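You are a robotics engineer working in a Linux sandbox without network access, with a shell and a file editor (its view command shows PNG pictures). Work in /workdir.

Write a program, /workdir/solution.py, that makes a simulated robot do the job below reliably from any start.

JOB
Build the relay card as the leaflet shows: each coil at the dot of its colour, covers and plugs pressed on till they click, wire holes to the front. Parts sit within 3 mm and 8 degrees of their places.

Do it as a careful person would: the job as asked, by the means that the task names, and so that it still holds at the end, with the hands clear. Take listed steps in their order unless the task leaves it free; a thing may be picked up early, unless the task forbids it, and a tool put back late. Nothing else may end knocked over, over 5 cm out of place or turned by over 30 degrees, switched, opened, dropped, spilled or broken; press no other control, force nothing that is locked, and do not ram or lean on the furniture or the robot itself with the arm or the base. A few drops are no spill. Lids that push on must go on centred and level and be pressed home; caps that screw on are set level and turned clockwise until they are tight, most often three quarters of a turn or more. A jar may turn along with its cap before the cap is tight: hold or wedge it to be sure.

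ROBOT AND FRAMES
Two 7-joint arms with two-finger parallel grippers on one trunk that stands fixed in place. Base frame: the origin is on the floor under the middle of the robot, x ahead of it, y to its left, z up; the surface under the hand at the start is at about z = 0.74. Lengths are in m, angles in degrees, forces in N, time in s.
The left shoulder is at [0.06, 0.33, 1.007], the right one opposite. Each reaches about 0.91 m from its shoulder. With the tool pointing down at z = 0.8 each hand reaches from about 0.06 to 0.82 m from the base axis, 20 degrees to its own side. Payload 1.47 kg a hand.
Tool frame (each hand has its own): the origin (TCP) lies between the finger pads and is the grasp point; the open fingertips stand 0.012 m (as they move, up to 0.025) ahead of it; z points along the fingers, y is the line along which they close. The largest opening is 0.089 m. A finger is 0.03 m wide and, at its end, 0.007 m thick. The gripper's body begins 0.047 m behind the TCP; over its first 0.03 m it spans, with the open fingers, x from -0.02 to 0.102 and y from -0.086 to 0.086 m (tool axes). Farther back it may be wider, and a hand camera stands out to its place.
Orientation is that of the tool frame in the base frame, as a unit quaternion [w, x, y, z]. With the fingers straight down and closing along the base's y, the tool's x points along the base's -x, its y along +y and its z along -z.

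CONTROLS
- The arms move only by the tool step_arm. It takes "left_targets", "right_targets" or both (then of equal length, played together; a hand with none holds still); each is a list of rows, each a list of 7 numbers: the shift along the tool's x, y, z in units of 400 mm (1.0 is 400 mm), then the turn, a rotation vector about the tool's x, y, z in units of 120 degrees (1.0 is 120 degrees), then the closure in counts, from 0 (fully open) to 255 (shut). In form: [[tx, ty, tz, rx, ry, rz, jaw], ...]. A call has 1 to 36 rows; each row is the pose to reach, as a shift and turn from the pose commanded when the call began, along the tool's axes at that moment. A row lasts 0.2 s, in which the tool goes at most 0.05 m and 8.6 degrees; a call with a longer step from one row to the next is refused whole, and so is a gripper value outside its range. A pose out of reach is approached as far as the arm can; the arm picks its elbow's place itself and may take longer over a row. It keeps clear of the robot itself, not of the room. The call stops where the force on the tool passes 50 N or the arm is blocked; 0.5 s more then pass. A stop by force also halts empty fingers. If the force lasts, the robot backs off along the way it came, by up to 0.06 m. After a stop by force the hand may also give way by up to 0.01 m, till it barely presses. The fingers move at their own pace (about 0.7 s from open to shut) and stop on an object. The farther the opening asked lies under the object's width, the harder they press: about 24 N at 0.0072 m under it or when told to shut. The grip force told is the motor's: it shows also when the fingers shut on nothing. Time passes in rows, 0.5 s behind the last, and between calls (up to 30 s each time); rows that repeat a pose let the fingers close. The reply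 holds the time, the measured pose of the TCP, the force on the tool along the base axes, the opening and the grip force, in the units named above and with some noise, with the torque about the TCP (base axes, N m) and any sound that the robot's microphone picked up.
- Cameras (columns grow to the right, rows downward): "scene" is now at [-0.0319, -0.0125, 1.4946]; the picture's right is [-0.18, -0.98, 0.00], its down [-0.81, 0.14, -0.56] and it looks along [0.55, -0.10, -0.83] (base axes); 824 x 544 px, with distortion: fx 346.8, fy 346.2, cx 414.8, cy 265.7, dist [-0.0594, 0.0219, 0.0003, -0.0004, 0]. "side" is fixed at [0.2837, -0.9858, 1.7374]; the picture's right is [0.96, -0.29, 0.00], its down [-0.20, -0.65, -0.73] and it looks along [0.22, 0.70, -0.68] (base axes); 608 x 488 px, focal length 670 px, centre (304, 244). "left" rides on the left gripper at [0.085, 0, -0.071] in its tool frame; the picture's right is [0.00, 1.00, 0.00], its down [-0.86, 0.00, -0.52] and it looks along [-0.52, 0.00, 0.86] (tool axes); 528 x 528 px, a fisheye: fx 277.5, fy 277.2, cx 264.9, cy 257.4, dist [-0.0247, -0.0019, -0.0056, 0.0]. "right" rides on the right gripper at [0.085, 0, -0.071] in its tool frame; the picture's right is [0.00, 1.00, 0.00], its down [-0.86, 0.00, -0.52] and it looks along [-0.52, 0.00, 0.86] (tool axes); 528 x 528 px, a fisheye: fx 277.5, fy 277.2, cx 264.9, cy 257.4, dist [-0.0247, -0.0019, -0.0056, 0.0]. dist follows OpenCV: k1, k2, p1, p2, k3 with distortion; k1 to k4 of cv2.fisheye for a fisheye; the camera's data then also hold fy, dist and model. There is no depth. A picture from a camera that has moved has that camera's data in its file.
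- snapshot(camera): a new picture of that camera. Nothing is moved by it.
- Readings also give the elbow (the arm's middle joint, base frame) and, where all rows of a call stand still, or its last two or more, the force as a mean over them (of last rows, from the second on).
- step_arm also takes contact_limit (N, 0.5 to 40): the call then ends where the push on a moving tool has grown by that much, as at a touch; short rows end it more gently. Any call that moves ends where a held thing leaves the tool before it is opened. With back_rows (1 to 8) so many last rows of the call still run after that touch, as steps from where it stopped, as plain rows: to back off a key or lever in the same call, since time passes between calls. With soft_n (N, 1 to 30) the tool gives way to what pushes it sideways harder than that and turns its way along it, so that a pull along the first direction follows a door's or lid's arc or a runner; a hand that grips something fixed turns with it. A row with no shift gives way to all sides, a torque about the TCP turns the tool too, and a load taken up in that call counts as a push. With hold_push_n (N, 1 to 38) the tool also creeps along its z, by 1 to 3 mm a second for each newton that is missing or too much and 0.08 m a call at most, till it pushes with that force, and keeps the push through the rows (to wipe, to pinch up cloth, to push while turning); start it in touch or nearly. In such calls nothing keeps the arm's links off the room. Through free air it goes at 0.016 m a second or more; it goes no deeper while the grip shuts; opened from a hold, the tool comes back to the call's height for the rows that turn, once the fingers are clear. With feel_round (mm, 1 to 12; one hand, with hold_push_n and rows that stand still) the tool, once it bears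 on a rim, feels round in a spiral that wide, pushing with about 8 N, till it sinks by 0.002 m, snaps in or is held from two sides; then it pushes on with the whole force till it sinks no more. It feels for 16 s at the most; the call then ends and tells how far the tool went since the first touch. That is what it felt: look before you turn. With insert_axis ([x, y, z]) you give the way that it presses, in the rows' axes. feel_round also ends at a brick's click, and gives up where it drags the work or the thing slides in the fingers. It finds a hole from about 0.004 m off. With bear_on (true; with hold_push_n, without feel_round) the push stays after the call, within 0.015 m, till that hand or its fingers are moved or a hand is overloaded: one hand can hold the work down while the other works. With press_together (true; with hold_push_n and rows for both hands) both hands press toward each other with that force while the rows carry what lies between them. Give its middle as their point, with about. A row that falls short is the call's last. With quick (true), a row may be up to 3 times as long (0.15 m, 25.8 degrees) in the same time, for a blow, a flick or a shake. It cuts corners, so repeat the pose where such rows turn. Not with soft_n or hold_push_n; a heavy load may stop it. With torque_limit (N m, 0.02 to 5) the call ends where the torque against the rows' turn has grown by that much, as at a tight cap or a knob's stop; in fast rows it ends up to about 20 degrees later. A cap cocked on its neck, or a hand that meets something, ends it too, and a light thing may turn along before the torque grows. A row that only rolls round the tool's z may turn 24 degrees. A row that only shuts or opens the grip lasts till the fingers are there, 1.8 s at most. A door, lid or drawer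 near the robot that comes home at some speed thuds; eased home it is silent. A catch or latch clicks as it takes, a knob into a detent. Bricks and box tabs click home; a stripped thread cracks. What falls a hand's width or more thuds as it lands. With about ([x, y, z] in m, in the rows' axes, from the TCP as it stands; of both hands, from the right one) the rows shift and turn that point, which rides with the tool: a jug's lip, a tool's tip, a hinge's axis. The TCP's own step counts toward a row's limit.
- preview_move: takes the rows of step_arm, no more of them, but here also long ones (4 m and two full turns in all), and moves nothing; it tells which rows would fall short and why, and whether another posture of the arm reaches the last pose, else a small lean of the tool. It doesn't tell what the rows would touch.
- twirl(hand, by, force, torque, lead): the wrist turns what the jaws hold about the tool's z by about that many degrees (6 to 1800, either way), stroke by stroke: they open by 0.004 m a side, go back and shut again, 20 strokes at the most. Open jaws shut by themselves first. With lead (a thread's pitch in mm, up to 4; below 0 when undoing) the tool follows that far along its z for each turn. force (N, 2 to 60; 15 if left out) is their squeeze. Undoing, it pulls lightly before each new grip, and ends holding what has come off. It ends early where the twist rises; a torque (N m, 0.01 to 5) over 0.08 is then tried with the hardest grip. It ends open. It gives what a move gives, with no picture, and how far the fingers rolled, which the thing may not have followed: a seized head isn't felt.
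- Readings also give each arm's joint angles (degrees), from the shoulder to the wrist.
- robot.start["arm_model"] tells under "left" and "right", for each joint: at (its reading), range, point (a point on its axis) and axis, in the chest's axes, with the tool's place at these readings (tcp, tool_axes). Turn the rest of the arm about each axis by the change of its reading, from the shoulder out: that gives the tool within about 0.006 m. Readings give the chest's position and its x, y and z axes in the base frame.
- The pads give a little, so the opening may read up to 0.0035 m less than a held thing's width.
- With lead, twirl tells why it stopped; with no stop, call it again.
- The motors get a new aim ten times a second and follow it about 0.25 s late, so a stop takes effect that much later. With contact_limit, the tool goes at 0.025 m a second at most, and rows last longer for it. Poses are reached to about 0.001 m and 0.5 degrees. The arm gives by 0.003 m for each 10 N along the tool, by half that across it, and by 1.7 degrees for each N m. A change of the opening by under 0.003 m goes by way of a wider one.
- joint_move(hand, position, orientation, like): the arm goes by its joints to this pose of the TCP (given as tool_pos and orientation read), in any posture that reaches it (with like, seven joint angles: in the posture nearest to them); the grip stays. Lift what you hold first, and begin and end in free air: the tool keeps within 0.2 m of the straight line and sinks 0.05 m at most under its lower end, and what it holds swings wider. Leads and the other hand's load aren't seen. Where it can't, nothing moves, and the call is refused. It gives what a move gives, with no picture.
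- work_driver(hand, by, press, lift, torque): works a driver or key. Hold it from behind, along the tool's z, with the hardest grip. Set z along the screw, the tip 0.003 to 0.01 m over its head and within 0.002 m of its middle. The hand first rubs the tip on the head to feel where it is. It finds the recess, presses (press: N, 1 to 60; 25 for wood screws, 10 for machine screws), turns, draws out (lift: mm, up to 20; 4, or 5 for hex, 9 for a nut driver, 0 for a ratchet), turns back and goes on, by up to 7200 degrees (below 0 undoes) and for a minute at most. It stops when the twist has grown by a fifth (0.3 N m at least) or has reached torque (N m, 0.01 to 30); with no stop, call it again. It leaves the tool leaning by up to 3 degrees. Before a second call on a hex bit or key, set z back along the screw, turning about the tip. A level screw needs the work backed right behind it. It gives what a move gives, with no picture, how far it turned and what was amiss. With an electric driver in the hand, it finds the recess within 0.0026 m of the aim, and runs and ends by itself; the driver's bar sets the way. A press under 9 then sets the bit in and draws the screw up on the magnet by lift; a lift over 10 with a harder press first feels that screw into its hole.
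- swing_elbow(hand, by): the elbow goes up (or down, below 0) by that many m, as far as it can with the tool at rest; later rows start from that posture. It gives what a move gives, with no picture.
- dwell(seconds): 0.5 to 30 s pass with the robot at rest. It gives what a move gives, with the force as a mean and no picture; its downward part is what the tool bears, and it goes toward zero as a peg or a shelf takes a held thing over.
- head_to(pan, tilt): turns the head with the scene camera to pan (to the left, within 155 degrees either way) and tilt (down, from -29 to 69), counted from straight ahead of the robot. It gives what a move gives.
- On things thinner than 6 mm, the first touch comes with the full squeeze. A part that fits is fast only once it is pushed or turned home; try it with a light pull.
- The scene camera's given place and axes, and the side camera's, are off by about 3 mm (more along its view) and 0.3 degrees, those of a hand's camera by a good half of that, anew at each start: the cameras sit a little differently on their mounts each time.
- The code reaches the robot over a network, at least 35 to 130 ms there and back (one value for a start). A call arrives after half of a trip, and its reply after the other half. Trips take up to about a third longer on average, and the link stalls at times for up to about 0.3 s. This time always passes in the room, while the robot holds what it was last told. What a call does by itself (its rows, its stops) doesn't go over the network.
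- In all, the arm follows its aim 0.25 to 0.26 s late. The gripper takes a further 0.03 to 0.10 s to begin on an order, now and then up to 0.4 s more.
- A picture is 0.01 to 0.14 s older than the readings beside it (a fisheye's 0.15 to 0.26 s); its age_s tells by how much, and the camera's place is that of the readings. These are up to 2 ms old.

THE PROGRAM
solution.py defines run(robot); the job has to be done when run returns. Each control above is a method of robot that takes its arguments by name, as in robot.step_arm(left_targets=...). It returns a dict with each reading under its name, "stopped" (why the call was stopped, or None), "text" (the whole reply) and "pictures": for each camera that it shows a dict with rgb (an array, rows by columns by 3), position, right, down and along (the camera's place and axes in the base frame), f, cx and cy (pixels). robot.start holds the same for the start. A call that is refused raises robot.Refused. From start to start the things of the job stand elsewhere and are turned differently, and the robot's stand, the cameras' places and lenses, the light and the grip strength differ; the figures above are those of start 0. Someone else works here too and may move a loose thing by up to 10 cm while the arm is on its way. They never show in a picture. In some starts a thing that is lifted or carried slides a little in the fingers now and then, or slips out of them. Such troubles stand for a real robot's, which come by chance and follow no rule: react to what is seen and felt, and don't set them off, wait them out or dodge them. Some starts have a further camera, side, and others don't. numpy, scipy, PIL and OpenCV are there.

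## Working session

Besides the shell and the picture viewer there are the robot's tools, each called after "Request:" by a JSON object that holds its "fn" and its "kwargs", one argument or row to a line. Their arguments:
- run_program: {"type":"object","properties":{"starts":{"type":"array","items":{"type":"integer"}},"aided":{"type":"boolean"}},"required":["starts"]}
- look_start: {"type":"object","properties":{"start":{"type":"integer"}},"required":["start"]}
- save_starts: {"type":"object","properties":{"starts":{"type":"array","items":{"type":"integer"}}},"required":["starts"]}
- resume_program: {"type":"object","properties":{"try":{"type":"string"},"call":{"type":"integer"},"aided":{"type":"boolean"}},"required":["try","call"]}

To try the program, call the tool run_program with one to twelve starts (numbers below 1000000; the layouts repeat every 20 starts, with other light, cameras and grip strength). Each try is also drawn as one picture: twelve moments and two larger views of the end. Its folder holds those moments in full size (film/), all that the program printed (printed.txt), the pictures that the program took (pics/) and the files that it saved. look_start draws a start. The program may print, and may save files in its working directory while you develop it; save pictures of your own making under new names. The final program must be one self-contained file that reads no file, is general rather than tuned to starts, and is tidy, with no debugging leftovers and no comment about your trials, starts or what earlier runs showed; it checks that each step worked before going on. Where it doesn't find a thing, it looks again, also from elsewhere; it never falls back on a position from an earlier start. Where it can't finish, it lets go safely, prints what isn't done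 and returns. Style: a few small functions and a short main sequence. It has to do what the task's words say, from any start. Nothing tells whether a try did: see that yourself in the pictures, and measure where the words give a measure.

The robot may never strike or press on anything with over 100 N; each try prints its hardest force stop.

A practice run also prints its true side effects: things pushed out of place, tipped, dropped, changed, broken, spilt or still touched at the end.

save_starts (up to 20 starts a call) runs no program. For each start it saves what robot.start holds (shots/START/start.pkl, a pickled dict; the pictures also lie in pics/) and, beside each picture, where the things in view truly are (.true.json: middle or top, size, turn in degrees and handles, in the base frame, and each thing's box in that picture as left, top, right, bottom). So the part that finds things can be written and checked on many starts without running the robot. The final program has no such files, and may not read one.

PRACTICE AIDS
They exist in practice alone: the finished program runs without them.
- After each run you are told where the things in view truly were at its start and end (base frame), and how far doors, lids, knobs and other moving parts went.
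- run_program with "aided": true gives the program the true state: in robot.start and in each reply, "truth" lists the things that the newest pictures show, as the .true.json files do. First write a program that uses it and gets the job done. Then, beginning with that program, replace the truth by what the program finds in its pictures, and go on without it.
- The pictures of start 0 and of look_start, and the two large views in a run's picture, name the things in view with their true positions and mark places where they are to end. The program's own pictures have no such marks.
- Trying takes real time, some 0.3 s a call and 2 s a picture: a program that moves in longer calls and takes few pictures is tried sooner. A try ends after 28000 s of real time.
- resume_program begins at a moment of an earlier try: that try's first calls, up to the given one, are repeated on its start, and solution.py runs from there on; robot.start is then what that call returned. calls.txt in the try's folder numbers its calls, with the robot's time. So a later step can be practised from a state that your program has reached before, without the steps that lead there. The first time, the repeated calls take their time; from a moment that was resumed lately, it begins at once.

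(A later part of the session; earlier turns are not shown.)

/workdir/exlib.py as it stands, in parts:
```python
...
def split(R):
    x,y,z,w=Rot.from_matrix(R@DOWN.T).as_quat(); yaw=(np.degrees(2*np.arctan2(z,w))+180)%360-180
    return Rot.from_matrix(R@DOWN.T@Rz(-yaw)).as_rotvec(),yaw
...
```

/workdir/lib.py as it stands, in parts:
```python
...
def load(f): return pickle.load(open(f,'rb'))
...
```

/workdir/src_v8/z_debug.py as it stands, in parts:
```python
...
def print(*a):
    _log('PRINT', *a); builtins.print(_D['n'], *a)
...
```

View /tmp/end017.png

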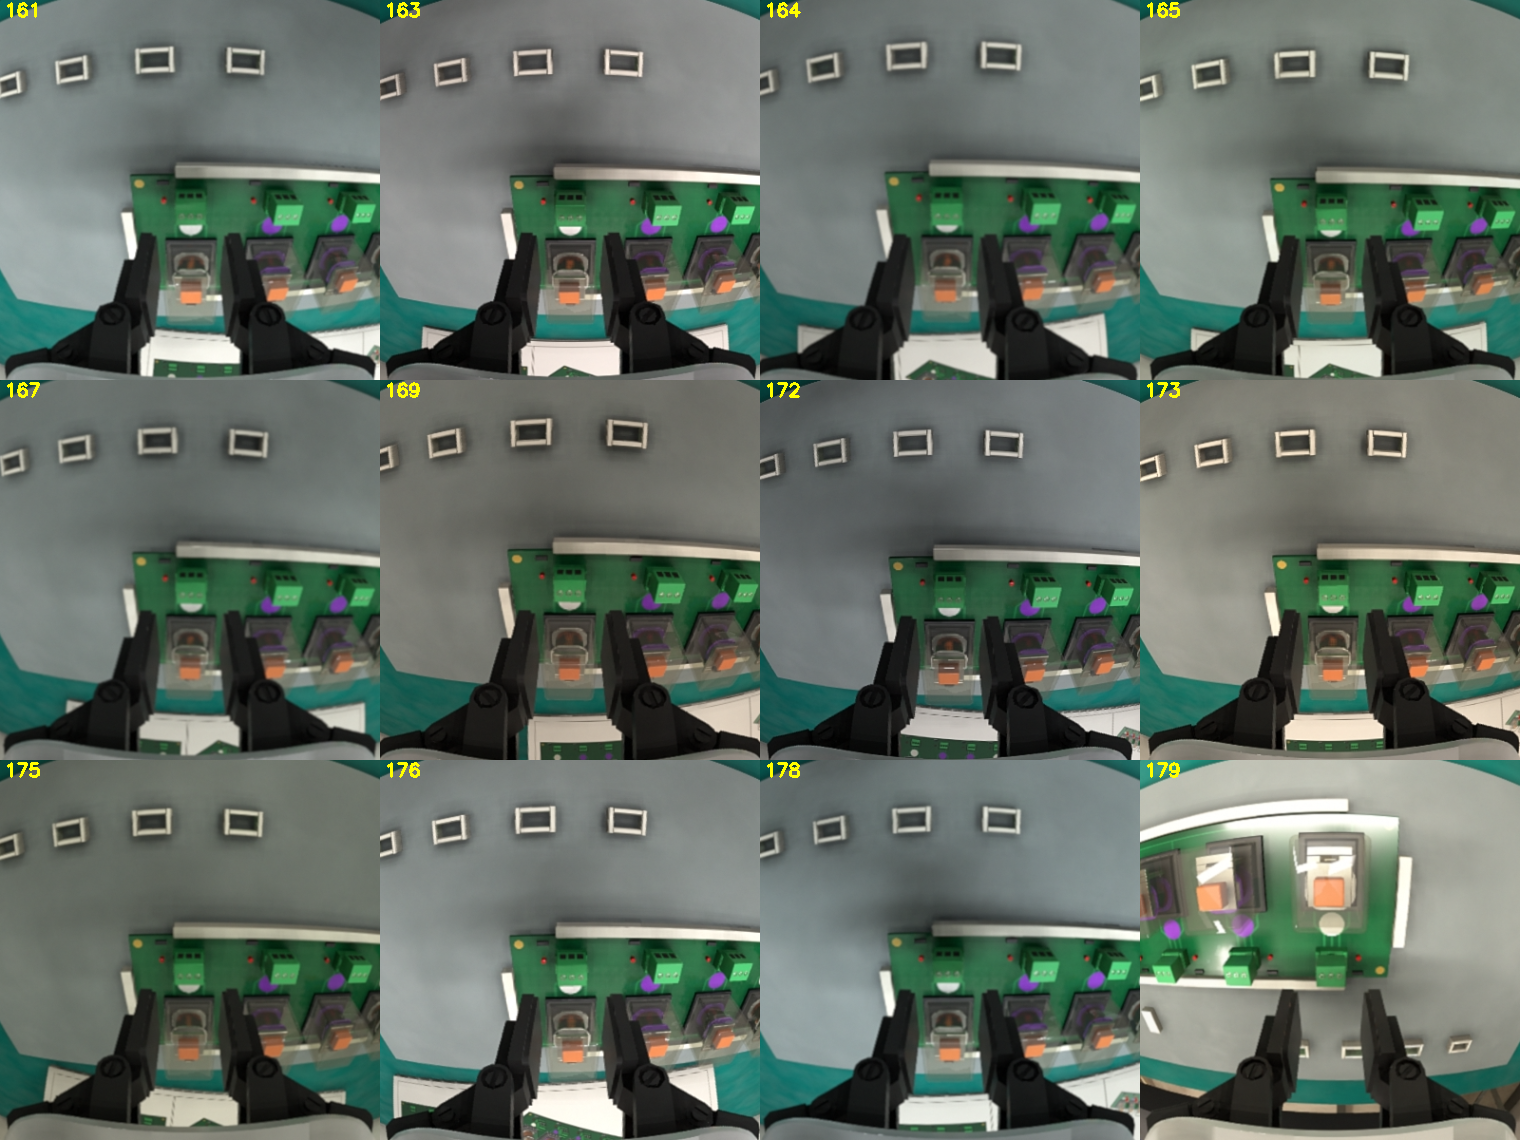

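Request:
{"fn": "run_program", "kwargs": {
  "starts": [200,202,206,208,210,211,214,217,1003,2009,3013,4018]
}}

```text
start 200: the program ran to its end; ended at 992 s after 491 calls; force stops 0; side effects: none; picture: runs/018_start200/film.png
truly, at the start (base frame, m): white coil middle [0.595, 0.13, 0.758], turned -90.0 degrees; relay armature middle [0.638, 0.112, 0.755], turned 152.0 degrees; purple coil middle [0.595, 0.185, 0.758], turned -90.0 degrees; relay armature middle [0.329, 0.013, 0.746], turned 14.0 degrees; purple coil middle [0.54, 0.13, 0.758], turned -90.0 degrees; relay armature middle [0.673, 0.209, 0.746], turned -72.0 degrees; white coil middle [0.546, 0.202, 0.758], turned -117.0 degrees; relay armature middle [0.343, -0.273, 0.751], turned 113.0 degrees; clear relay cover middle [0.59, -0.26, 0.77], turned -90.0 degrees; green terminal plug middle [0.41, -0.13, 0.761], turned -90.0 degrees; clear relay cover middle [0.59, -0.33, 0.77], turned -90.0 degrees; green terminal plug middle [0.41, -0.18, 0.761], turned -90.0 degrees; clear relay cover middle [0.52, -0.242, 0.77], turned 36.0 degrees; green terminal plug middle [0.429, -0.226, 0.761], turned 89.0 degrees; clear relay cover middle [0.51, -0.33, 0.77], turned -90.0 degrees; green terminal plug middle [0.411, -0.264, 0.761], turned 21.0 degrees
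truly, at the end (base frame, m): white coil middle [0.554, 0.02, 0.769], turned -90.0 degrees; relay armature middle [0.561, 0.02, 0.787], turned -90.0 degrees; purple coil middle [0.554, -0.04, 0.769], turned 90.0 degrees; relay armature middle [0.561, -0.16, 0.787], turned -90.0 degrees; purple coil middle [0.554, -0.1, 0.769], turned -90.0 degrees; relay armature middle [0.561, -0.04, 0.787], turned -90.0 degrees; white coil middle [0.554, -0.16, 0.769], turned 90.0 degrees; relay armature middle [0.561, -0.1, 0.787], turned -89.0 degrees; clear relay cover middle [0.559, -0.16, 0.777], turned -90.0 degrees; green terminal plug middle [0.5, -0.1, 0.765], turned -90.0 degrees; clear relay cover middle [0.559, -0.1, 0.777], turned -90.0 degrees; green terminal plug middle [0.5, -0.04, 0.765], turned -90.0 degrees; clear relay cover middle [0.559, -0.04, 0.777], turned 90.0 degrees; green terminal plug middle [0.5, 0.02, 0.765], turned -90.0 degrees; clear relay cover middle [0.559, 0.02, 0.777], turned 90.0 degrees; green terminal plug middle [0.501, -0.16, 0.765], turned -89.0 degrees
The card is built.

start 202: the program ran to its end; ended at 1486 s after 693 calls; force stops 0; side effects: none; picture: runs/018_start202/film.png
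truly, at the start (base frame, m): white coil middle [0.495, 0.23, 0.758], turned -90.0 degrees; relay armature middle [0.299, 0.161, 0.755], turned 81.0 degrees; purple coil middle [0.495, 0.285, 0.758], turned -90.0 degrees; relay armature middle [0.351, -0.029, 0.755], turned 12.0 degrees; purple coil middle [0.44, 0.23, 0.758], turned -90.0 degrees; relay armature middle [0.248, -0.116, 0.752], turned 51.0 degrees; white coil middle [0.44, 0.285, 0.758], turned -90.0 degrees; relay armature middle [0.231, -0.054, 0.746], turned -163.0 degrees; clear relay cover middle [0.501, -0.166, 0.77], turned -49.0 degrees; green terminal plug middle [0.31, -0.03, 0.761], turned -90.0 degrees; clear relay cover middle [0.49, -0.23, 0.77], turned -90.0 degrees; green terminal plug middle [0.31, -0.08, 0.761], turned -90.0 degrees; clear relay cover middle [0.41, -0.16, 0.77], turned -90.0 degrees; green terminal plug middle [0.31, -0.13, 0.761], turned -90.0 degrees; clear relay cover middle [0.424, -0.225, 0.77], turned 176.0 degrees; green terminal plug middle [0.31, -0.18, 0.761], turned -90.0 degrees
truly, at the end (base frame, m): white coil middle [0.454, -0.06, 0.769], turned -90.0 degrees; relay armature middle [0.46, 0.12, 0.787], turned -91.0 degrees; purple coil middle [0.454, 0.06, 0.769], turned -90.0 degrees; relay armature middle [0.46, -0.061, 0.787], turned -89.0 degrees; purple coil middle [0.454, 0.0, 0.769], turned 90.0 degrees; relay armature middle [0.461, 0.0, 0.787], turned -90.0 degrees; white coil middle [0.454, 0.12, 0.769], turned 90.0 degrees; relay armature middle [0.46, 0.059, 0.787], turned -90.0 degrees; clear relay cover middle [0.459, 0.12, 0.777], turned -90.0 degrees; green terminal plug middle [0.4, 0.12, 0.765], turned -90.0 degrees; clear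 relay cover middle [0.459, 0.0, 0.777], turned -90.0 degrees; green terminal plug middle [0.4, 0.06, 0.765], turned -91.0 degrees; clear relay cover middle [0.459, -0.06, 0.777], turned 90.0 degrees; green terminal plug middle [0.4, -0.001, 0.765], turned -90.0 degrees; clear relay cover middle [0.459, 0.06, 0.777], turned 90.0 degrees; green terminal plug middle [0.399, -0.06, 0.765], turned -90.0 degrees
Setback: the armature is no longer where it was.
Setback: the plug is no longer where it was.
The card is built.

start 206: the program ran to its end; ended at 2018 s after 906 calls; force stops 0; side effects: none; picture: runs/018_start206/film.png
truly, at the start (base frame, m): white coil middle [0.595, 0.23, 0.758], turned -90.0 degrees; relay armature middle [0.644, 0.241, 0.754], turned 130.0 degrees; purple coil middle [0.595, 0.285, 0.758], turned -90.0 degrees; relay armature middle [0.522, 0.359, 0.746], turned -35.0 degrees; purple coil middle [0.54, 0.23, 0.758], turned -90.0 degrees; relay armature middle [0.463, 0.266, 0.755], turned 0.0 degrees; white coil middle [0.54, 0.285, 0.758], turned -90.0 degrees; relay armature middle [0.452, 0.218, 0.76], turned 163.0 degrees; clear relay cover middle [0.59, -0.16, 0.77], turned -90.0 degrees; green terminal plug middle [0.393, -0.038, 0.761], turned -40.0 degrees; clear relay cover middle [0.573, -0.22, 0.77], turned 101.0 degrees; green terminal plug middle [0.41, -0.08, 0.761], turned -90.0 degrees; clear relay cover middle [0.51, -0.16, 0.77], turned -90.0 degrees; green terminal plug middle [0.41, -0.13, 0.761], turned -90.0 degrees; clear relay cover middle [0.51, -0.23, 0.77], turned -90.0 degrees; green terminal plug middle [0.41, -0.18, 0.761], turned -90.0 degrees
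truly, at the end (base frame, m): white coil middle [0.554, -0.06, 0.769], turned -90.0 degrees; relay armature middle [0.56, 0.0, 0.787], turned -90.0 degrees; purple coil middle [0.554, 0.06, 0.769], turned -91.0 degrees; relay armature middle [0.561, 0.12, 0.787], turned -90.0 degrees; purple coil middle [0.554, 0.0, 0.769], turned 90.0 degrees; relay armature middle [0.561, 0.06, 0.787], turned -90.0 degrees; white coil middle [0.554, 0.12, 0.769], turned -90.0 degrees; relay armature middle [0.56, -0.06, 0.787], turned -89.0 degrees; clear relay cover middle [0.59, -0.16, 0.77], turned -90.0 degrees; green terminal plug middle [0.393, -0.038, 0.761], turned -40.0 degrees; clear relay cover middle [0.573, -0.22, 0.77], turned 101.0 degrees; green terminal plug middle [0.41, -0.08, 0.761], turned -90.0 degrees; clear relay cover middle [0.51, -0.16, 0.77], turned -90.0 degrees; green terminal plug middle [0.41, -0.13, 0.761], turned -90.0 degrees; clear relay cover middle [0.51, -0.23, 0.77], turned -90.0 degrees; green terminal plug middle [0.41, -0.18, 0.761], turned -90.0 degrees
Setback: the armature is no longer where it was.
Setback: no white coil is in sight.
Setback: no white coil is in sight.
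Setback: no white coil is in sight.
Setback: no white coil is in sight.
Setback: no white coil is in sight.
Setback: no white coil is in sight.
Setback: no white coil is in sight.
Not done (relays counted from the left): white coil 4, armature 4, cover 1, cover 2, cover 3, cover 4, plug 1, plug 2, plug 3, plug 4

start 208: the program ran to its end; ended at 1334 s after 629 calls; force stops 0; side effects: none; picture: runs/018_start208/film.png
truly, at the start (base frame, m): white coil middle [0.495, 0.08, 0.758], turned -90.0 degrees; relay armature middle [0.352, -0.019, 0.76], turned -127.0 degrees; purple coil middle [0.495, 0.135, 0.758], turned -90.0 degrees; relay armature middle [0.442, 0.18, 0.755], turned 57.0 degrees; purple coil middle [0.454, 0.092, 0.758], turned -81.0 degrees; relay armature middle [0.373, 0.192, 0.752], turned 139.0 degrees; white coil middle [0.44, 0.135, 0.758], turned -90.0 degrees; relay armature middle [0.294, 0.047, 0.755], turned 28.0 degrees; clear relay cover middle [0.49, -0.31, 0.77], turned -90.0 degrees; green terminal plug middle [0.313, -0.162, 0.761], turned 33.0 degrees; clear relay cover middle [0.49, -0.38, 0.77], turned -90.0 degrees; green terminal plug middle [0.338, -0.223, 0.756], turned -90.0 degrees; clear relay cover middle [0.41, -0.31, 0.77], turned -90.0 degrees; green terminal plug middle [0.31, -0.28, 0.761], turned -90.0 degrees; clear relay cover middle [0.41, -0.38, 0.77], turned -90.0 degrees; green terminal plug middle [0.31, -0.33, 0.761], turned -90.0 degrees
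truly, at the end (base frame, m): white coil middle [0.454, -0.029, 0.769], turned 90.0 degrees; relay armature middle [0.461, -0.149, 0.787], turned -91.0 degrees; purple coil middle [0.454, -0.149, 0.769], turned -90.0 degrees; relay armature middle [0.461, -0.03, 0.787], turned -90.0 degrees; purple coil middle [0.454, -0.089, 0.769], turned 90.0 degrees; relay armature middle [0.46, -0.089, 0.787], turned -90.0 degrees; white coil middle [0.454, -0.209, 0.769], turned -90.0 degrees; relay armature middle [0.461, -0.209, 0.787], turned -91.0 degrees; clear relay cover middle [0.459, -0.149, 0.777], turned -90.0 degrees; green terminal plug middle [0.4, -0.029, 0.765], turned -90.0 degrees; clear relay cover middle [0.459, -0.089, 0.777], turned -90.0 degrees; green terminal plug middle [0.4, -0.21, 0.765], turned -89.0 degrees; clear relay cover middle [0.459, -0.029, 0.777], turned -90.0 degrees; green terminal plug middle [0.4, -0.09, 0.765], turned -91.0 degrees; clear relay cover middle [0.459, -0.209, 0.777], turned 89.0 degrees; green terminal plug middle [0.4, -0.15, 0.765], turned -90.0 degrees
Setback: the armature is no longer where it was.
The card is built.

start 210: the program ran to its end; ended at 984 s after 485 calls; force stops 0; side effects: none; picture: runs/018_start210/film.png
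truly, at the start (base frame, m): white coil middle [0.595, 0.18, 0.758], turned -90.0 degrees; relay armature middle [0.639, 0.143, 0.755], turned -12.0 degrees; purple coil middle [0.61, 0.246, 0.758], turned 21.0 degrees; relay armature middle [0.567, 0.315, 0.746], turned 99.0 degrees; purple coil middle [0.54, 0.18, 0.758], turned -90.0 degrees; relay armature middle [0.445, 0.223, 0.762], turned 4.0 degrees; white coil middle [0.551, 0.252, 0.758], turned 106.0 degrees; relay armature middle [0.414, -0.039, 0.755], turned -29.0 degrees; clear relay cover middle [0.59, -0.21, 0.77], turned -90.0 degrees; green terminal plug middle [0.41, -0.08, 0.761], turned -90.0 degrees; clear relay cover middle [0.59, -0.28, 0.77], turned -90.0 degrees; green terminal plug middle [0.41, -0.13, 0.761], turned -90.0 degrees; clear relay cover middle [0.51, -0.21, 0.77], turned -90.0 degrees; green terminal plug middle [0.41, -0.18, 0.761], turned -90.0 degrees; clear relay cover middle [0.51, -0.28, 0.77], turned -90.0 degrees; green terminal plug middle [0.41, -0.23, 0.761], turned -90.0 degrees
truly, at the end (base frame, m): white coil middle [0.553, 0.07, 0.769], turned 90.0 degrees; relay armature middle [0.56, 0.069, 0.787], turned -90.0 degrees; purple coil middle [0.553, 0.01, 0.769], turned 90.0 degrees; relay armature middle [0.56, -0.05, 0.787], turned -90.0 degrees; purple coil middle [0.554, -0.05, 0.769], turned 90.0 degrees; relay armature middle [0.56, 0.01, 0.787], turned -90.0 degrees; white coil middle [0.554, -0.11, 0.769], turned 90.0 degrees; relay armature middle [0.561, -0.11, 0.787], turned -90.0 degrees; clear relay cover middle [0.559, -0.05, 0.777], turned 90.0 degrees; green terminal plug middle [0.5, 0.07, 0.765], turned -90.0 degrees; clear relay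 cover middle [0.559, -0.11, 0.777], turned -90.0 degrees; green terminal plug middle [0.5, 0.01, 0.765], turned -90.0 degrees; clear relay cover middle [0.559, 0.07, 0.777], turned 90.0 degrees; green terminal plug middle [0.499, -0.05, 0.765], turned -90.0 degrees; clear relay cover middle [0.559, 0.01, 0.777], turned -90.0 degrees; green terminal plug middle [0.499, -0.11, 0.765], turned -90.0 degrees
The card is built.

start 211: the program ran to its end; ended at 1090 s after 541 calls; force stops 0; side effects: none; picture: runs/018_start211/film.png
truly, at the start (base frame, m): white coil middle [0.595, 0.18, 0.758], turned -90.0 degrees; relay armature middle [0.344, -0.082, 0.752], turned -62.0 degrees; purple coil middle [0.595, 0.235, 0.758], turned -90.0 degrees; relay armature middle [0.387, 0.028, 0.755], turned 57.0 degrees; purple coil middle [0.54, 0.18, 0.758], turned -90.0 degrees; relay armature middle [0.549, 0.333, 0.746], turned 101.0 degrees; white coil middle [0.527, 0.251, 0.758], turned 124.0 degrees; relay armature middle [0.451, 0.206, 0.755], turned -79.0 degrees; clear relay cover middle [0.59, -0.21, 0.77], turned -90.0 degrees; green terminal plug middle [0.41, -0.08, 0.761], turned -90.0 degrees; clear relay cover middle [0.59, -0.28, 0.77], turned -90.0 degrees; green terminal plug middle [0.41, -0.13, 0.761], turned -90.0 degrees; clear relay cover middle [0.51, -0.21, 0.77], turned -90.0 degrees; green terminal plug middle [0.41, -0.18, 0.761], turned -90.0 degrees; clear relay cover middle [0.521, -0.267, 0.77], turned -69.0 degrees; green terminal plug middle [0.41, -0.23, 0.761], turned -90.0 degrees
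truly, at the end (base frame, m): white coil middle [0.555, -0.11, 0.769], turned -90.0 degrees; relay armature middle [0.561, -0.11, 0.787], turned -90.0 degrees; purple coil middle [0.554, 0.01, 0.769], turned -90.0 degrees; relay armature middle [0.56, 0.07, 0.787], turned -90.0 degrees; purple coil middle [0.554, -0.05, 0.769], turned 91.0 degrees; relay armature middle [0.561, -0.05, 0.787], turned -90.0 degrees; white coil middle [0.554, 0.07, 0.769], turned -90.0 degrees; relay armature middle [0.561, 0.01, 0.787], turned -90.0 degrees; clear relay cover middle [0.559, -0.05, 0.777], turned -90.0 degrees; green terminal plug middle [0.5, -0.11, 0.765], turned -90.0 degrees; clear relay cover middle [0.559, -0.11, 0.777], turned -90.0 degrees; green terminal plug middle [0.5, -0.05, 0.765], turned -90.0 degrees; clear relay cover middle [0.559, 0.07, 0.777], turned -90.0 degrees; green terminal plug middle [0.5, 0.07, 0.765], turned -91.0 degrees; clear relay cover middle [0.559, 0.01, 0.777], turned 90.0 degrees; green terminal plug middle [0.5, 0.01, 0.765], turned -90.0 degrees
Setback: something is in the way to the armature.
The card is built.

start 214: the program ran to its end; ended at 978 s after 494 calls; force stops 0; side effects: none; picture: runs/018_start214/film.png
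truly, at the start (base frame, m): white coil middle [0.495, 0.18, 0.758], turned -90.0 degrees; relay armature middle [0.549, 0.039, 0.752], turned -176.0 degrees; purple coil middle [0.495, 0.235, 0.758], turned -90.0 degrees; relay armature middle [0.256, 0.061, 0.754], turned -139.0 degrees; purple coil middle [0.44, 0.18, 0.758], turned -90.0 degrees; relay armature middle [0.23, 0.259, 0.746], turned 108.0 degrees; white coil middle [0.44, 0.235, 0.758], turned -90.0 degrees; relay armature middle [0.314, 0.311, 0.746], turned -147.0 degrees; clear relay cover middle [0.49, -0.21, 0.77], turned -90.0 degrees; green terminal plug middle [0.31, -0.08, 0.761], turned -90.0 degrees; clear relay cover middle [0.49, -0.28, 0.77], turned -90.0 degrees; green terminal plug middle [0.31, -0.13, 0.761], turned -90.0 degrees; clear relay cover middle [0.41, -0.21, 0.77], turned -90.0 degrees; green terminal plug middle [0.31, -0.18, 0.761], turned -90.0 degrees; clear relay cover middle [0.416, -0.29, 0.77], turned 44.0 degrees; green terminal plug middle [0.31, -0.23, 0.761], turned -90.0 degrees
truly, at the end (base frame, m): white coil middle [0.454, -0.11, 0.769], turned -90.0 degrees; relay armature middle [0.46, -0.111, 0.787], turned -90.0 degrees; purple coil middle [0.454, 0.01, 0.769], turned 90.0 degrees; relay armature middle [0.46, -0.051, 0.787], turned -90.0 degrees; purple coil middle [0.453, -0.051, 0.769], turned -90.0 degrees; relay armature middle [0.46, 0.01, 0.787], turned -90.0 degrees; white coil middle [0.454, 0.07, 0.769], turned -90.0 degrees; relay armature middle [0.46, 0.07, 0.787], turned -90.0 degrees; clear relay cover middle [0.459, -0.05, 0.777], turned 90.0 degrees; green terminal plug middle [0.4, 0.07, 0.765], turned -90.0 degrees;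 clear relay cover middle [0.459, 0.01, 0.777], turned -90.0 degrees; green terminal plug middle [0.4, 0.01, 0.765], turned -90.0 degrees; clear relay cover middle [0.459, 0.07, 0.777], turned 90.0 degrees; green terminal plug middle [0.4, -0.051, 0.765], turned -90.0 degrees; clear relay cover middle [0.459, -0.11, 0.777], turned 90.0 degrees; green terminal plug middle [0.399, -0.11, 0.765], turned -90.0 degrees
The card is built.

start 217: the program ran to its end; ended at 1145 s after 567 calls; force stops 0; side effects: none; picture: runs/018_start217/film.png
truly, at the start (base frame, m): white coil middle [0.495, 0.23, 0.758], turned -90.0 degrees; relay armature middle [0.28, 0.317, 0.755], turned 103.0 degrees; purple coil middle [0.495, 0.285, 0.758], turned -90.0 degrees; relay armature middle [0.286, 0.05, 0.755], turned 130.0 degrees; purple coil middle [0.44, 0.23, 0.758], turned -90.0 degrees; relay armature middle [0.233, 0.111, 0.746], turned -123.0 degrees; white coil middle [0.44, 0.285, 0.758], turned -90.0 degrees; relay armature middle [0.387, 0.338, 0.752], turned -98.0 degrees; clear relay cover middle [0.49, -0.16, 0.77], turned -90.0 degrees; green terminal plug middle [0.31, -0.03, 0.761], turned -90.0 degrees; clear relay cover middle [0.477, -0.242, 0.77], turned -111.0 degrees; green terminal plug middle [0.31, -0.08, 0.761], turned -90.0 degrees; clear relay cover middle [0.418, -0.174, 0.77], turned 8.0 degrees; green terminal plug middle [0.306, -0.145, 0.761], turned 145.0 degrees; clear relay cover middle [0.41, -0.23, 0.77], turned -90.0 degrees; green terminal plug middle [0.31, -0.18, 0.761], turned -90.0 degrees
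truly, at the end (base frame, m): white coil middle [0.454, 0.12, 0.769], turned 90.0 degrees; relay armature middle [0.46, 0.0, 0.787], turned -90.0 degrees; purple coil middle [0.454, 0.06, 0.769], turned 90.0 degrees; relay armature middle [0.46, -0.06, 0.787], turned -91.0 degrees; purple coil middle [0.454, 0.0, 0.769], turned 90.0 degrees; relay armature middle [0.46, 0.12, 0.787], turned -90.0 degrees; white coil middle [0.454, -0.06, 0.769], turned -90.0 degrees; relay armature middle [0.46, 0.059, 0.787], turned -90.0 degrees; clear relay cover middle [0.459, 0.0, 0.777], turned -90.0 degrees; green terminal plug middle [0.4, -0.06, 0.765], turned -90.0 degrees; clear relay cover middle [0.459, 0.12, 0.777], turned 89.0 degrees; green terminal plug middle [0.399, 0.0, 0.765], turned -90.0 degrees; clear relay cover middle [0.459, 0.06, 0.777], turned 89.0 degrees; green terminal plug middle [0.4, 0.12, 0.765], turned -92.0 degrees; clear relay cover middle [0.459, -0.06, 0.777], turned -91.0 degrees; green terminal plug middle [0.4, 0.06, 0.765], turned -91.0 degrees
Setback: the armature is no longer where it was.
The card is built.

start 1003: the program ran to its end; ended at 996 s after 497 calls; force stops 0; side effects: none; picture: runs/018_start1003/film.png
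truly, at the start (base frame, m): white coil middle [0.545, 0.23, 0.758], turned -90.0 degrees; relay armature middle [0.319, 0.064, 0.755], turned -35.0 degrees; purple coil middle [0.545, 0.285, 0.758], turned -90.0 degrees; relay armature middle [0.608, 0.318, 0.746], turned -31.0 degrees; purple coil middle [0.49, 0.23, 0.758], turned -90.0 degrees; relay armature middle [0.318, -0.056, 0.755], turned -160.0 degrees; white coil middle [0.49, 0.285, 0.758], turned -90.0 degrees; relay armature middle [0.318, 0.343, 0.751], turned -71.0 degrees; clear relay cover middle [0.54, -0.16, 0.77], turned -90.0 degrees; green terminal plug middle [0.36, -0.03, 0.761], turned -90.0 degrees; clear relay cover middle [0.54, -0.23, 0.77], turned -90.0 degrees; green terminal plug middle [0.36, -0.08, 0.761], turned -90.0 degrees; clear relay cover middle [0.46, -0.16, 0.77], turned -90.0 degrees; green terminal plug middle [0.36, -0.13, 0.761], turned -90.0 degrees; clear relay cover middle [0.46, -0.23, 0.77], turned -90.0 degrees; green terminal plug middle [0.36, -0.18, 0.761], turned -90.0 degrees
truly, at the end (base frame, m): white coil middle [0.504, 0.12, 0.769], turned -90.0 degrees; relay armature middle [0.51, 0.06, 0.787], turned -88.0 degrees; purple coil middle [0.504, 0.06, 0.769], turned 90.0 degrees; relay armature middle [0.51, -0.059, 0.787], turned -90.0 degrees; purple coil middle [0.504, 0.0, 0.769], turned 90.0 degrees; relay armature middle [0.51, 0.12, 0.787], turned -89.0 degrees; white coil middle [0.504, -0.059, 0.769], turned -90.0 degrees; relay armature middle [0.51, 0.0, 0.787], turned -89.0 degrees; clear relay cover middle [0.509, 0.06, 0.777], turned 90.0 degrees; green terminal plug middle [0.45, 0.121, 0.765], turned -90.0 degrees; clear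 relay cover middle [0.509, -0.06, 0.777], turned 90.0 degrees; green terminal plug middle [0.45, 0.061, 0.765], turned -91.0 degrees; clear relay cover middle [0.509, 0.12, 0.777], turned -90.0 degrees; green terminal plug middle [0.45, 0.001, 0.765], turned -90.0 degrees; clear relay cover middle [0.509, 0.0, 0.777], turned -90.0 degrees; green terminal plug middle [0.45, -0.059, 0.765], turned -90.0 degrees
The card is built.

start 2009: the program ran to its end; ended at 1084 s after 534 calls; force stops 0; side effects: none; picture: runs/018_start2009/film.png
truly, at the start (base frame, m): white coil middle [0.545, 0.18, 0.758], turned -90.0 degrees; relay armature middle [0.293, -0.027, 0.751], turned 36.0 degrees; purple coil middle [0.545, 0.235, 0.758], turned -90.0 degrees; relay armature middle [0.432, 0.173, 0.755], turned 145.0 degrees; purple coil middle [0.49, 0.18, 0.758], turned -90.0 degrees; relay armature middle [0.367, 0.318, 0.746], turned -115.0 degrees; white coil middle [0.47, 0.236, 0.758], turned 152.0 degrees; relay armature middle [0.358, 0.241, 0.761], turned -56.0 degrees; clear relay cover middle [0.54, -0.21, 0.77], turned -90.0 degrees; green terminal plug middle [0.36, -0.08, 0.761], turned -90.0 degrees; clear relay cover middle [0.54, -0.29, 0.77], turned -21.0 degrees; green terminal plug middle [0.36, -0.13, 0.761], turned -90.0 degrees; clear relay cover middle [0.46, -0.21, 0.77], turned -90.0 degrees; green terminal plug middle [0.36, -0.18, 0.761], turned -90.0 degrees; clear relay cover middle [0.46, -0.28, 0.77], turned -90.0 degrees; green terminal plug middle [0.332, -0.224, 0.756], turned -73.0 degrees
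truly, at the end (base frame, m): white coil middle [0.503, -0.11, 0.769], turned 90.0 degrees; relay armature middle [0.51, -0.11, 0.787], turned -90.0 degrees; purple coil middle [0.504, -0.05, 0.769], turned -90.0 degrees; relay armature middle [0.51, 0.07, 0.787], turned -90.0 degrees; purple coil middle [0.504, 0.01, 0.769], turned 90.0 degrees; relay armature middle [0.51, 0.009, 0.787], turned -90.0 degrees; white coil middle [0.504, 0.07, 0.769], turned 90.0 degrees; relay armature middle [0.51, -0.05, 0.787], turned -90.0 degrees; clear relay cover middle [0.509, -0.05, 0.777], turned -90.0 degrees; green terminal plug middle [0.449, -0.05, 0.765], turned -91.0 degrees; clear relay cover middle [0.509, -0.11, 0.777], turned -90.0 degrees; green terminal plug middle [0.45, 0.01, 0.765], turned -90.0 degrees; clear relay cover middle [0.509, 0.01, 0.777], turned -90.0 degrees; green terminal plug middle [0.449, 0.07, 0.765], turned -90.0 degrees; clear relay cover middle [0.509, 0.07, 0.777], turned 90.0 degrees; green terminal plug middle [0.45, -0.11, 0.765], turned -90.0 degrees
The card is built.

start 3013: the program ran to its end; ended at 1010 s after 505 calls; force stops 0; side effects: none; picture: runs/018_start3013/film.png
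truly, at the start (base frame, m): white coil middle [0.495, 0.18, 0.758], turned -90.0 degrees; relay armature middle [0.555, 0.243, 0.751], turned -19.0 degrees; purple coil middle [0.495, 0.235, 0.758], turned -90.0 degrees; relay armature middle [0.348, 0.024, 0.755], turned -163.0 degrees; purple coil middle [0.44, 0.18, 0.758], turned -90.0 degrees; relay armature middle [0.527, 0.299, 0.746], turned 104.0 degrees; white coil middle [0.425, 0.22, 0.758], turned -14.0 degrees; relay armature middle [0.269, -0.01, 0.755], turned -54.0 degrees; clear relay cover middle [0.49, -0.21, 0.77], turned -90.0 degrees; green terminal plug middle [0.31, -0.08, 0.761], turned -90.0 degrees; clear relay cover middle [0.49, -0.28, 0.77], turned -90.0 degrees; green terminal plug middle [0.31, -0.13, 0.761], turned -90.0 degrees; clear relay cover middle [0.41, -0.21, 0.77], turned -90.0 degrees; green terminal plug middle [0.329, -0.199, 0.761], turned 175.0 degrees; clear relay cover middle [0.41, -0.28, 0.77], turned -90.0 degrees; green terminal plug middle [0.31, -0.23, 0.761], turned -90.0 degrees
truly, at the end (base frame, m): white coil middle [0.454, -0.11, 0.769], turned 90.0 degrees; relay armature middle [0.461, -0.11, 0.787], turned -90.0 degrees; purple coil middle [0.454, 0.01, 0.769], turned -90.0 degrees; relay armature middle [0.46, -0.05, 0.787], turned -90.0 degrees; purple coil middle [0.454, -0.05, 0.769], turned 90.0 degrees; relay armature middle [0.46, 0.07, 0.787], turned -90.0 degrees; white coil middle [0.454, 0.07, 0.769], turned 90.0 degrees; relay armature middle [0.46, 0.01, 0.787], turned -90.0 degrees; clear relay cover middle [0.459, 0.01, 0.777], turned -90.0 degrees; green terminal plug middle [0.4, -0.05, 0.765], turned -91.0 degrees; clear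 relay cover middle [0.459, -0.05, 0.777], turned -90.0 degrees; green terminal plug middle [0.4, -0.11, 0.764], turned -90.0 degrees; clear relay cover middle [0.459, 0.07, 0.777], turned 89.0 degrees; green terminal plug middle [0.4, 0.07, 0.765], turned -91.0 degrees; clear relay cover middle [0.459, -0.11, 0.777], turned 89.0 degrees; green terminal plug middle [0.4, 0.01, 0.765], turned -91.0 degrees
The card is built.

start 4018: the program ran to its end; ended at 1047 s after 512 calls; force stops 0; side effects: none; picture: runs/018_start4018/film.png
truly, at the start (base frame, m): white coil middle [0.495, 0.28, 0.758], turned -90.0 degrees; relay armature middle [0.251, 0.334, 0.753], turned 105.0 degrees; purple coil middle [0.495, 0.335, 0.758], turned -90.0 degrees; relay armature middle [0.284, 0.291, 0.755], turned 85.0 degrees; purple coil middle [0.44, 0.28, 0.758], turned -90.0 degrees; relay armature middle [0.356, -0.025, 0.755], turned 21.0 degrees; white coil middle [0.44, 0.335, 0.758], turned -90.0 degrees; relay armature middle [0.312, 0.095, 0.755], turned -20.0 degrees; clear relay cover middle [0.474, -0.101, 0.77], turned 0.0 degrees; green terminal plug middle [0.31, 0.02, 0.761], turned -90.0 degrees; clear relay cover middle [0.49, -0.18, 0.77], turned -90.0 degrees; green terminal plug middle [0.31, -0.03, 0.761], turned -90.0 degrees; clear relay cover middle [0.41, -0.11, 0.77], turned -90.0 degrees; green terminal plug middle [0.299, -0.063, 0.761], turned 114.0 degrees; clear relay cover middle [0.41, -0.18, 0.77], turned -90.0 degrees; green terminal plug middle [0.31, -0.13, 0.761], turned -90.0 degrees
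truly, at the end (base frame, m): white coil middle [0.454, -0.01, 0.769], turned 90.0 degrees; relay armature middle [0.46, -0.01, 0.787], turned -90.0 degrees; purple coil middle [0.454, 0.11, 0.769], turned -90.0 degrees; relay armature middle [0.46, 0.05, 0.787], turned -90.0 degrees; purple coil middle [0.454, 0.051, 0.769], turned 90.0 degrees; relay armature middle [0.46, 0.11, 0.787], turned -90.0 degrees; white coil middle [0.454, 0.17, 0.769], turned 90.0 degrees; relay armature middle [0.46, 0.171, 0.787], turned -90.0 degrees; clear relay cover middle [0.459, 0.11, 0.777], turned -90.0 degrees; green terminal plug middle [0.399, 0.17, 0.765], turned -90.0 degrees; clear relay cover middle [0.459, 0.05, 0.777], turned -90.0 degrees; green terminal plug middle [0.4, 0.11, 0.765], turned -90.0 degrees; clear relay cover middle [0.459, 0.17, 0.777], turned -90.0 degrees; green terminal plug middle [0.4, 0.051, 0.765], turned -90.0 degrees; clear relay cover middle [0.459, -0.01, 0.777], turned -89.0 degrees; green terminal plug middle [0.4, -0.009, 0.765], turned -91.0 degrees
The card is built.
```

```bash
cd /workdir; cd runs/018_start206; ls pics | head -5; awk '{printf "%s:%s ", $1, substr($4,1,2)} END{print ""}' calls.txt | sed -E 's/[0-9]+:st/./g; s/[0-9]+:jo/j/g; s/:sn//g; s/ //g' | cut -c1-1400; python - <<'E'
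import glob,json,numpy as np
for f in sorted(glob.glob('pics/*.json')):
    n=int(f.split('/')[1].split('_')[0]); d=json.load(open(f))
    if 200<n<440: print(f[5:-5],(np.array(d['position'])*1000-(540,30,752)).round().astype(int).tolist(),np.round(d['along'],1).tolist(),end=' | ')
print(d)
E
tail -12 ../../lib.py
```

```text
000_left.json
000_left.png
000_right.json
000_right.png
000_scene.json
j.j.5:he6j.9j.12j.15j.18j.j.23j.26j.29j.32j.35j.38j.41j.44j.47j.50j.53j.56j.j.61j.64j.67j.70j.73j.76j.79j.82j.85j.88j.91..94...j.......106j.109j.112j.115j.118j.121..124...j......135j.138j.141j.144j.147j.150..153...j......164j.167j.170j.173..176...j......187j.190j.193j.196j.199j.202j.205j.208..211...j......222j.225j.228.j.232..235...j......246j.249j.252.j.256..259...jj......j.273j.276.j.280..283...j......294j.297j.300.j.304..307...j............j......j.333j.336j.339j.342j.345j.348349j.352j.355j.358j.361j.364j.367j.370j.373j.376j.379j.382j.385j.388j.391j.j.396j.399j.402j.405j.408j.411j.414j.417j.420j.423j.426j.429j.432j.435436j.439j.442j.445j.448j.451j.454j.457j.460j.463j.466j.j.471j.474j.477j.480j.483j.486j.489j.492j.495j.498j.501j.504j.507j.510511j.514j.517j.520j.523j.526j.529j.532j.535j.538j.541j.j.546j.549j.552j.555j.558j.561j.564j.567j.570j.573j.576j.579j.582j.585586j.589j.592j.595j.598j.601j.604j.607j.610j.613j.616j.619j.622j.j.627j.630j.633j.636j.639j.642j.645j.648j.651j.654j.657j.660j.663j.666667j.670j.673j.676j.679j.682j.685j.688j.691j.694j.697j.700j.703j.706j.709j.j.714j.717j.720j.723j.726j.729j.732j.735j.738j.741j.744j.747j.750j.753754j.757j.760j.763j.766j.769j.772j.775j.778j.781j.784j.j.789j.792j.795j.798j.801j.804j.807j.810j.813j.816j.819j.822j.825j.828829j.832j.835j.838j.841j.844j.847j.850j.853j.856j.859j.j.864j.867j.870j.873j.876j.879j.882j.885j.888j.891j.894j.897j
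202_left [141, 199, 103] [-0.5, 0.0, -0.9] | 214_left [99, -90, 161] [-0.5, 0.0, -0.9] | 217_left [-39, 10, 152] [-0.0, 0.5, -0.9] | 220_left [70, 10, 152] [0.0, 0.5, -0.9] | 223_left [70, -170, 152] [0.0, 0.5, -0.9] | 226_left [-41, -170, 152] [0.0, 0.5, -0.9] | 230_left [-75, 245, 152] [-0.0, 0.5, -0.9] | 233_left [35, 245, 152] [0.0, 0.5, -0.9] | 236_left [-67, 260, 135] [0.3, 0.4, -0.9] | 239_left [-67, 259, 88] [0.3, 0.4, -0.9] | 251_left [-64, 91, 176] [0.5, -0.0, -0.9] | 254_left [-21, 151, 152] [-0.0, 0.5, -0.9] | 258_left [-131, 151, 152] [-0.0, 0.5, -0.9] | 262_left [-78, 142, 144] [0.0, 0.5, -0.9] | 265_left [-76, 141, 97] [0.0, 0.5, -0.9] | 277_left [-74, 30, 176] [0.5, 0.0, -0.9] | 280_left [191, 161, 152] [-0.5, 0.0, -0.9] | 283_left [191, 270, 152] [-0.5, 0.0, -0.9] | 288_left [164, 205, 164] [-0.3, 0.1, -1.0] | 291_left [166, 217, 119] [-0.3, 0.1, -1.0] | 307_left [-78, -69, 151] [-0.0, 0.5, -0.9] | 310_left [-189, -69, 152] [-0.0, 0.5, -0.9] | 314_left [-214, 12, 145] [0.5, 0.0, -0.9] | 318_left [-215, 12, 98] [0.5, 0.0, -0.9] | 329_left [-71, -29, 176] [0.5, 0.0, -0.9] | 332_left [-30, 115, 153] [-0.0, 0.5, -0.9] | 335_left [-140, 115, 152] [-0.0, 0.5, -0.9] | 340_left [-8, 255, 140] [-0.5, -0.3, -0.8] | 343_left [-18, 261, 92] [-0.5, -0.4, -0.8] | 371_left [-78, -68, 152] [-0.0, 0.5, -0.9] | 374_left [-188, -68, 152] [-0.0, 0.5, -0.9] | 377_left [-54, 66, 152] [-0.5, 0.0, -0.9] | 380_left [-54, -43, 152] [-0.5, 0.0, -0.9] | 384_left [-189, 92, 152] [-0.0, -0.5, -0.9] | 387_left [-79, 91, 152] [-0.0, -0.5, -0.9] | 388_left [-79, 91, 152] [-0.0, -0.5, -0.9] | 391_left [95, -35, 152] [-0.5, 0.0, -0.9] | 394_left [94, -144, 152] [-0.5, 0.0, -0.9] | 397_left [-41, -9, 152] [0.0, -0.5, -0.9] | 400_left [69, -9, 152] [0.0, -0.5, -0.9] | 403_left [-66, -144, 152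] [0.5, 0.0, -0.9] | 407_left [-66, -35, 152] [0.5, 0.0, -0.9] | 410_left [40, -30, 195] [0.0, 0.5, -0.9] | 413_left [-130, -29, 195] [0.0, 0.5, -0.9] | 416_left [-128, 112, 195] [0.0, 0.5, -0.9] | 419_left [42, 110, 195] [0.0, 0.5, -0.9] | 422_left [42, 240, 195] [0.0, 0.5, -0.9] | 425_left [-128, 242, 195] [0.0, 0.5, -0.9] | 428_left [-127, 352, 195] [0.0, 0.5, -0.9] | 431_left [44, 350, 194] [0.0, 0.5, -0.9] | 437_right [41, 30, 195] [-0.0, -0.5, -0.9] | {'position': [0.5373, 0.0658, 0.9037], 'right': [0.7072, 0.7071, 0.001], 'down': [0.6046, -0.6054, 0.5176], 'along': [0.3666, -0.3654, -0.8556], 'f': 277.5, 'cx': 264.9, 'cy': 257.4, 'fy': 277.2, 'dist': [-0.0247, -0.0019, -0.0056, 0.0], 'model': 'fisheye', 'age_s': 0.193}
def meta(run): return load(f'runs/{run}/meta.pkl')
def view(run,n):
    m=meta(run)['meta'][n]; import json
    for f in sorted(glob.glob(f'runs/{run}/pics/*_{m["h"]}.json'),key=lambda f:abs(int(f.split('/')[-1].split('_')[0])-n-1)):
        if np.allclose(json.load(open(f))['position'],m['pic']['position'],atol=1e-6): break
    pic=dict(m['pic'],rgb=np.ascontiguousarray(cv2.imread(f[:-4]+'png')[...,::-1]))
    v=View(pic,m['card'],m['correction'],m['tool'],m['opening']); v.m=m; v.tool=m['tool']; v.card=m['card']; v.n=n; return v
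def eul(T): return np.r_[T[:3,3],Rotation.from_matrix(T[:3,:3]).as_euler('ZYX',degrees=True)].round(1)
def maps(v,P,names,half=60,size=260):
    c=v.project(P); z=size/2/half; M=np.array([[z,0,-(c[0]-half)*z],[0,z,-(c[1]-half)*z]],float)
    w=lambda a,f=cv2.INTER_LINEAR: np.ascontiguousarray(cv2.warpAffine(np.ascontiguousarray(a),M,(size,size),flags=f)[::-1,::-1])
    return [w(v.picture['rgb'][...,::-1]),w(np.uint8(255*np.dstack([v.colour(n)+0.25*(1-v.valid) for n in names]))),w(np.uint8(255*np.dstack([v.distances.min(0)==0]*3)),0)]
```

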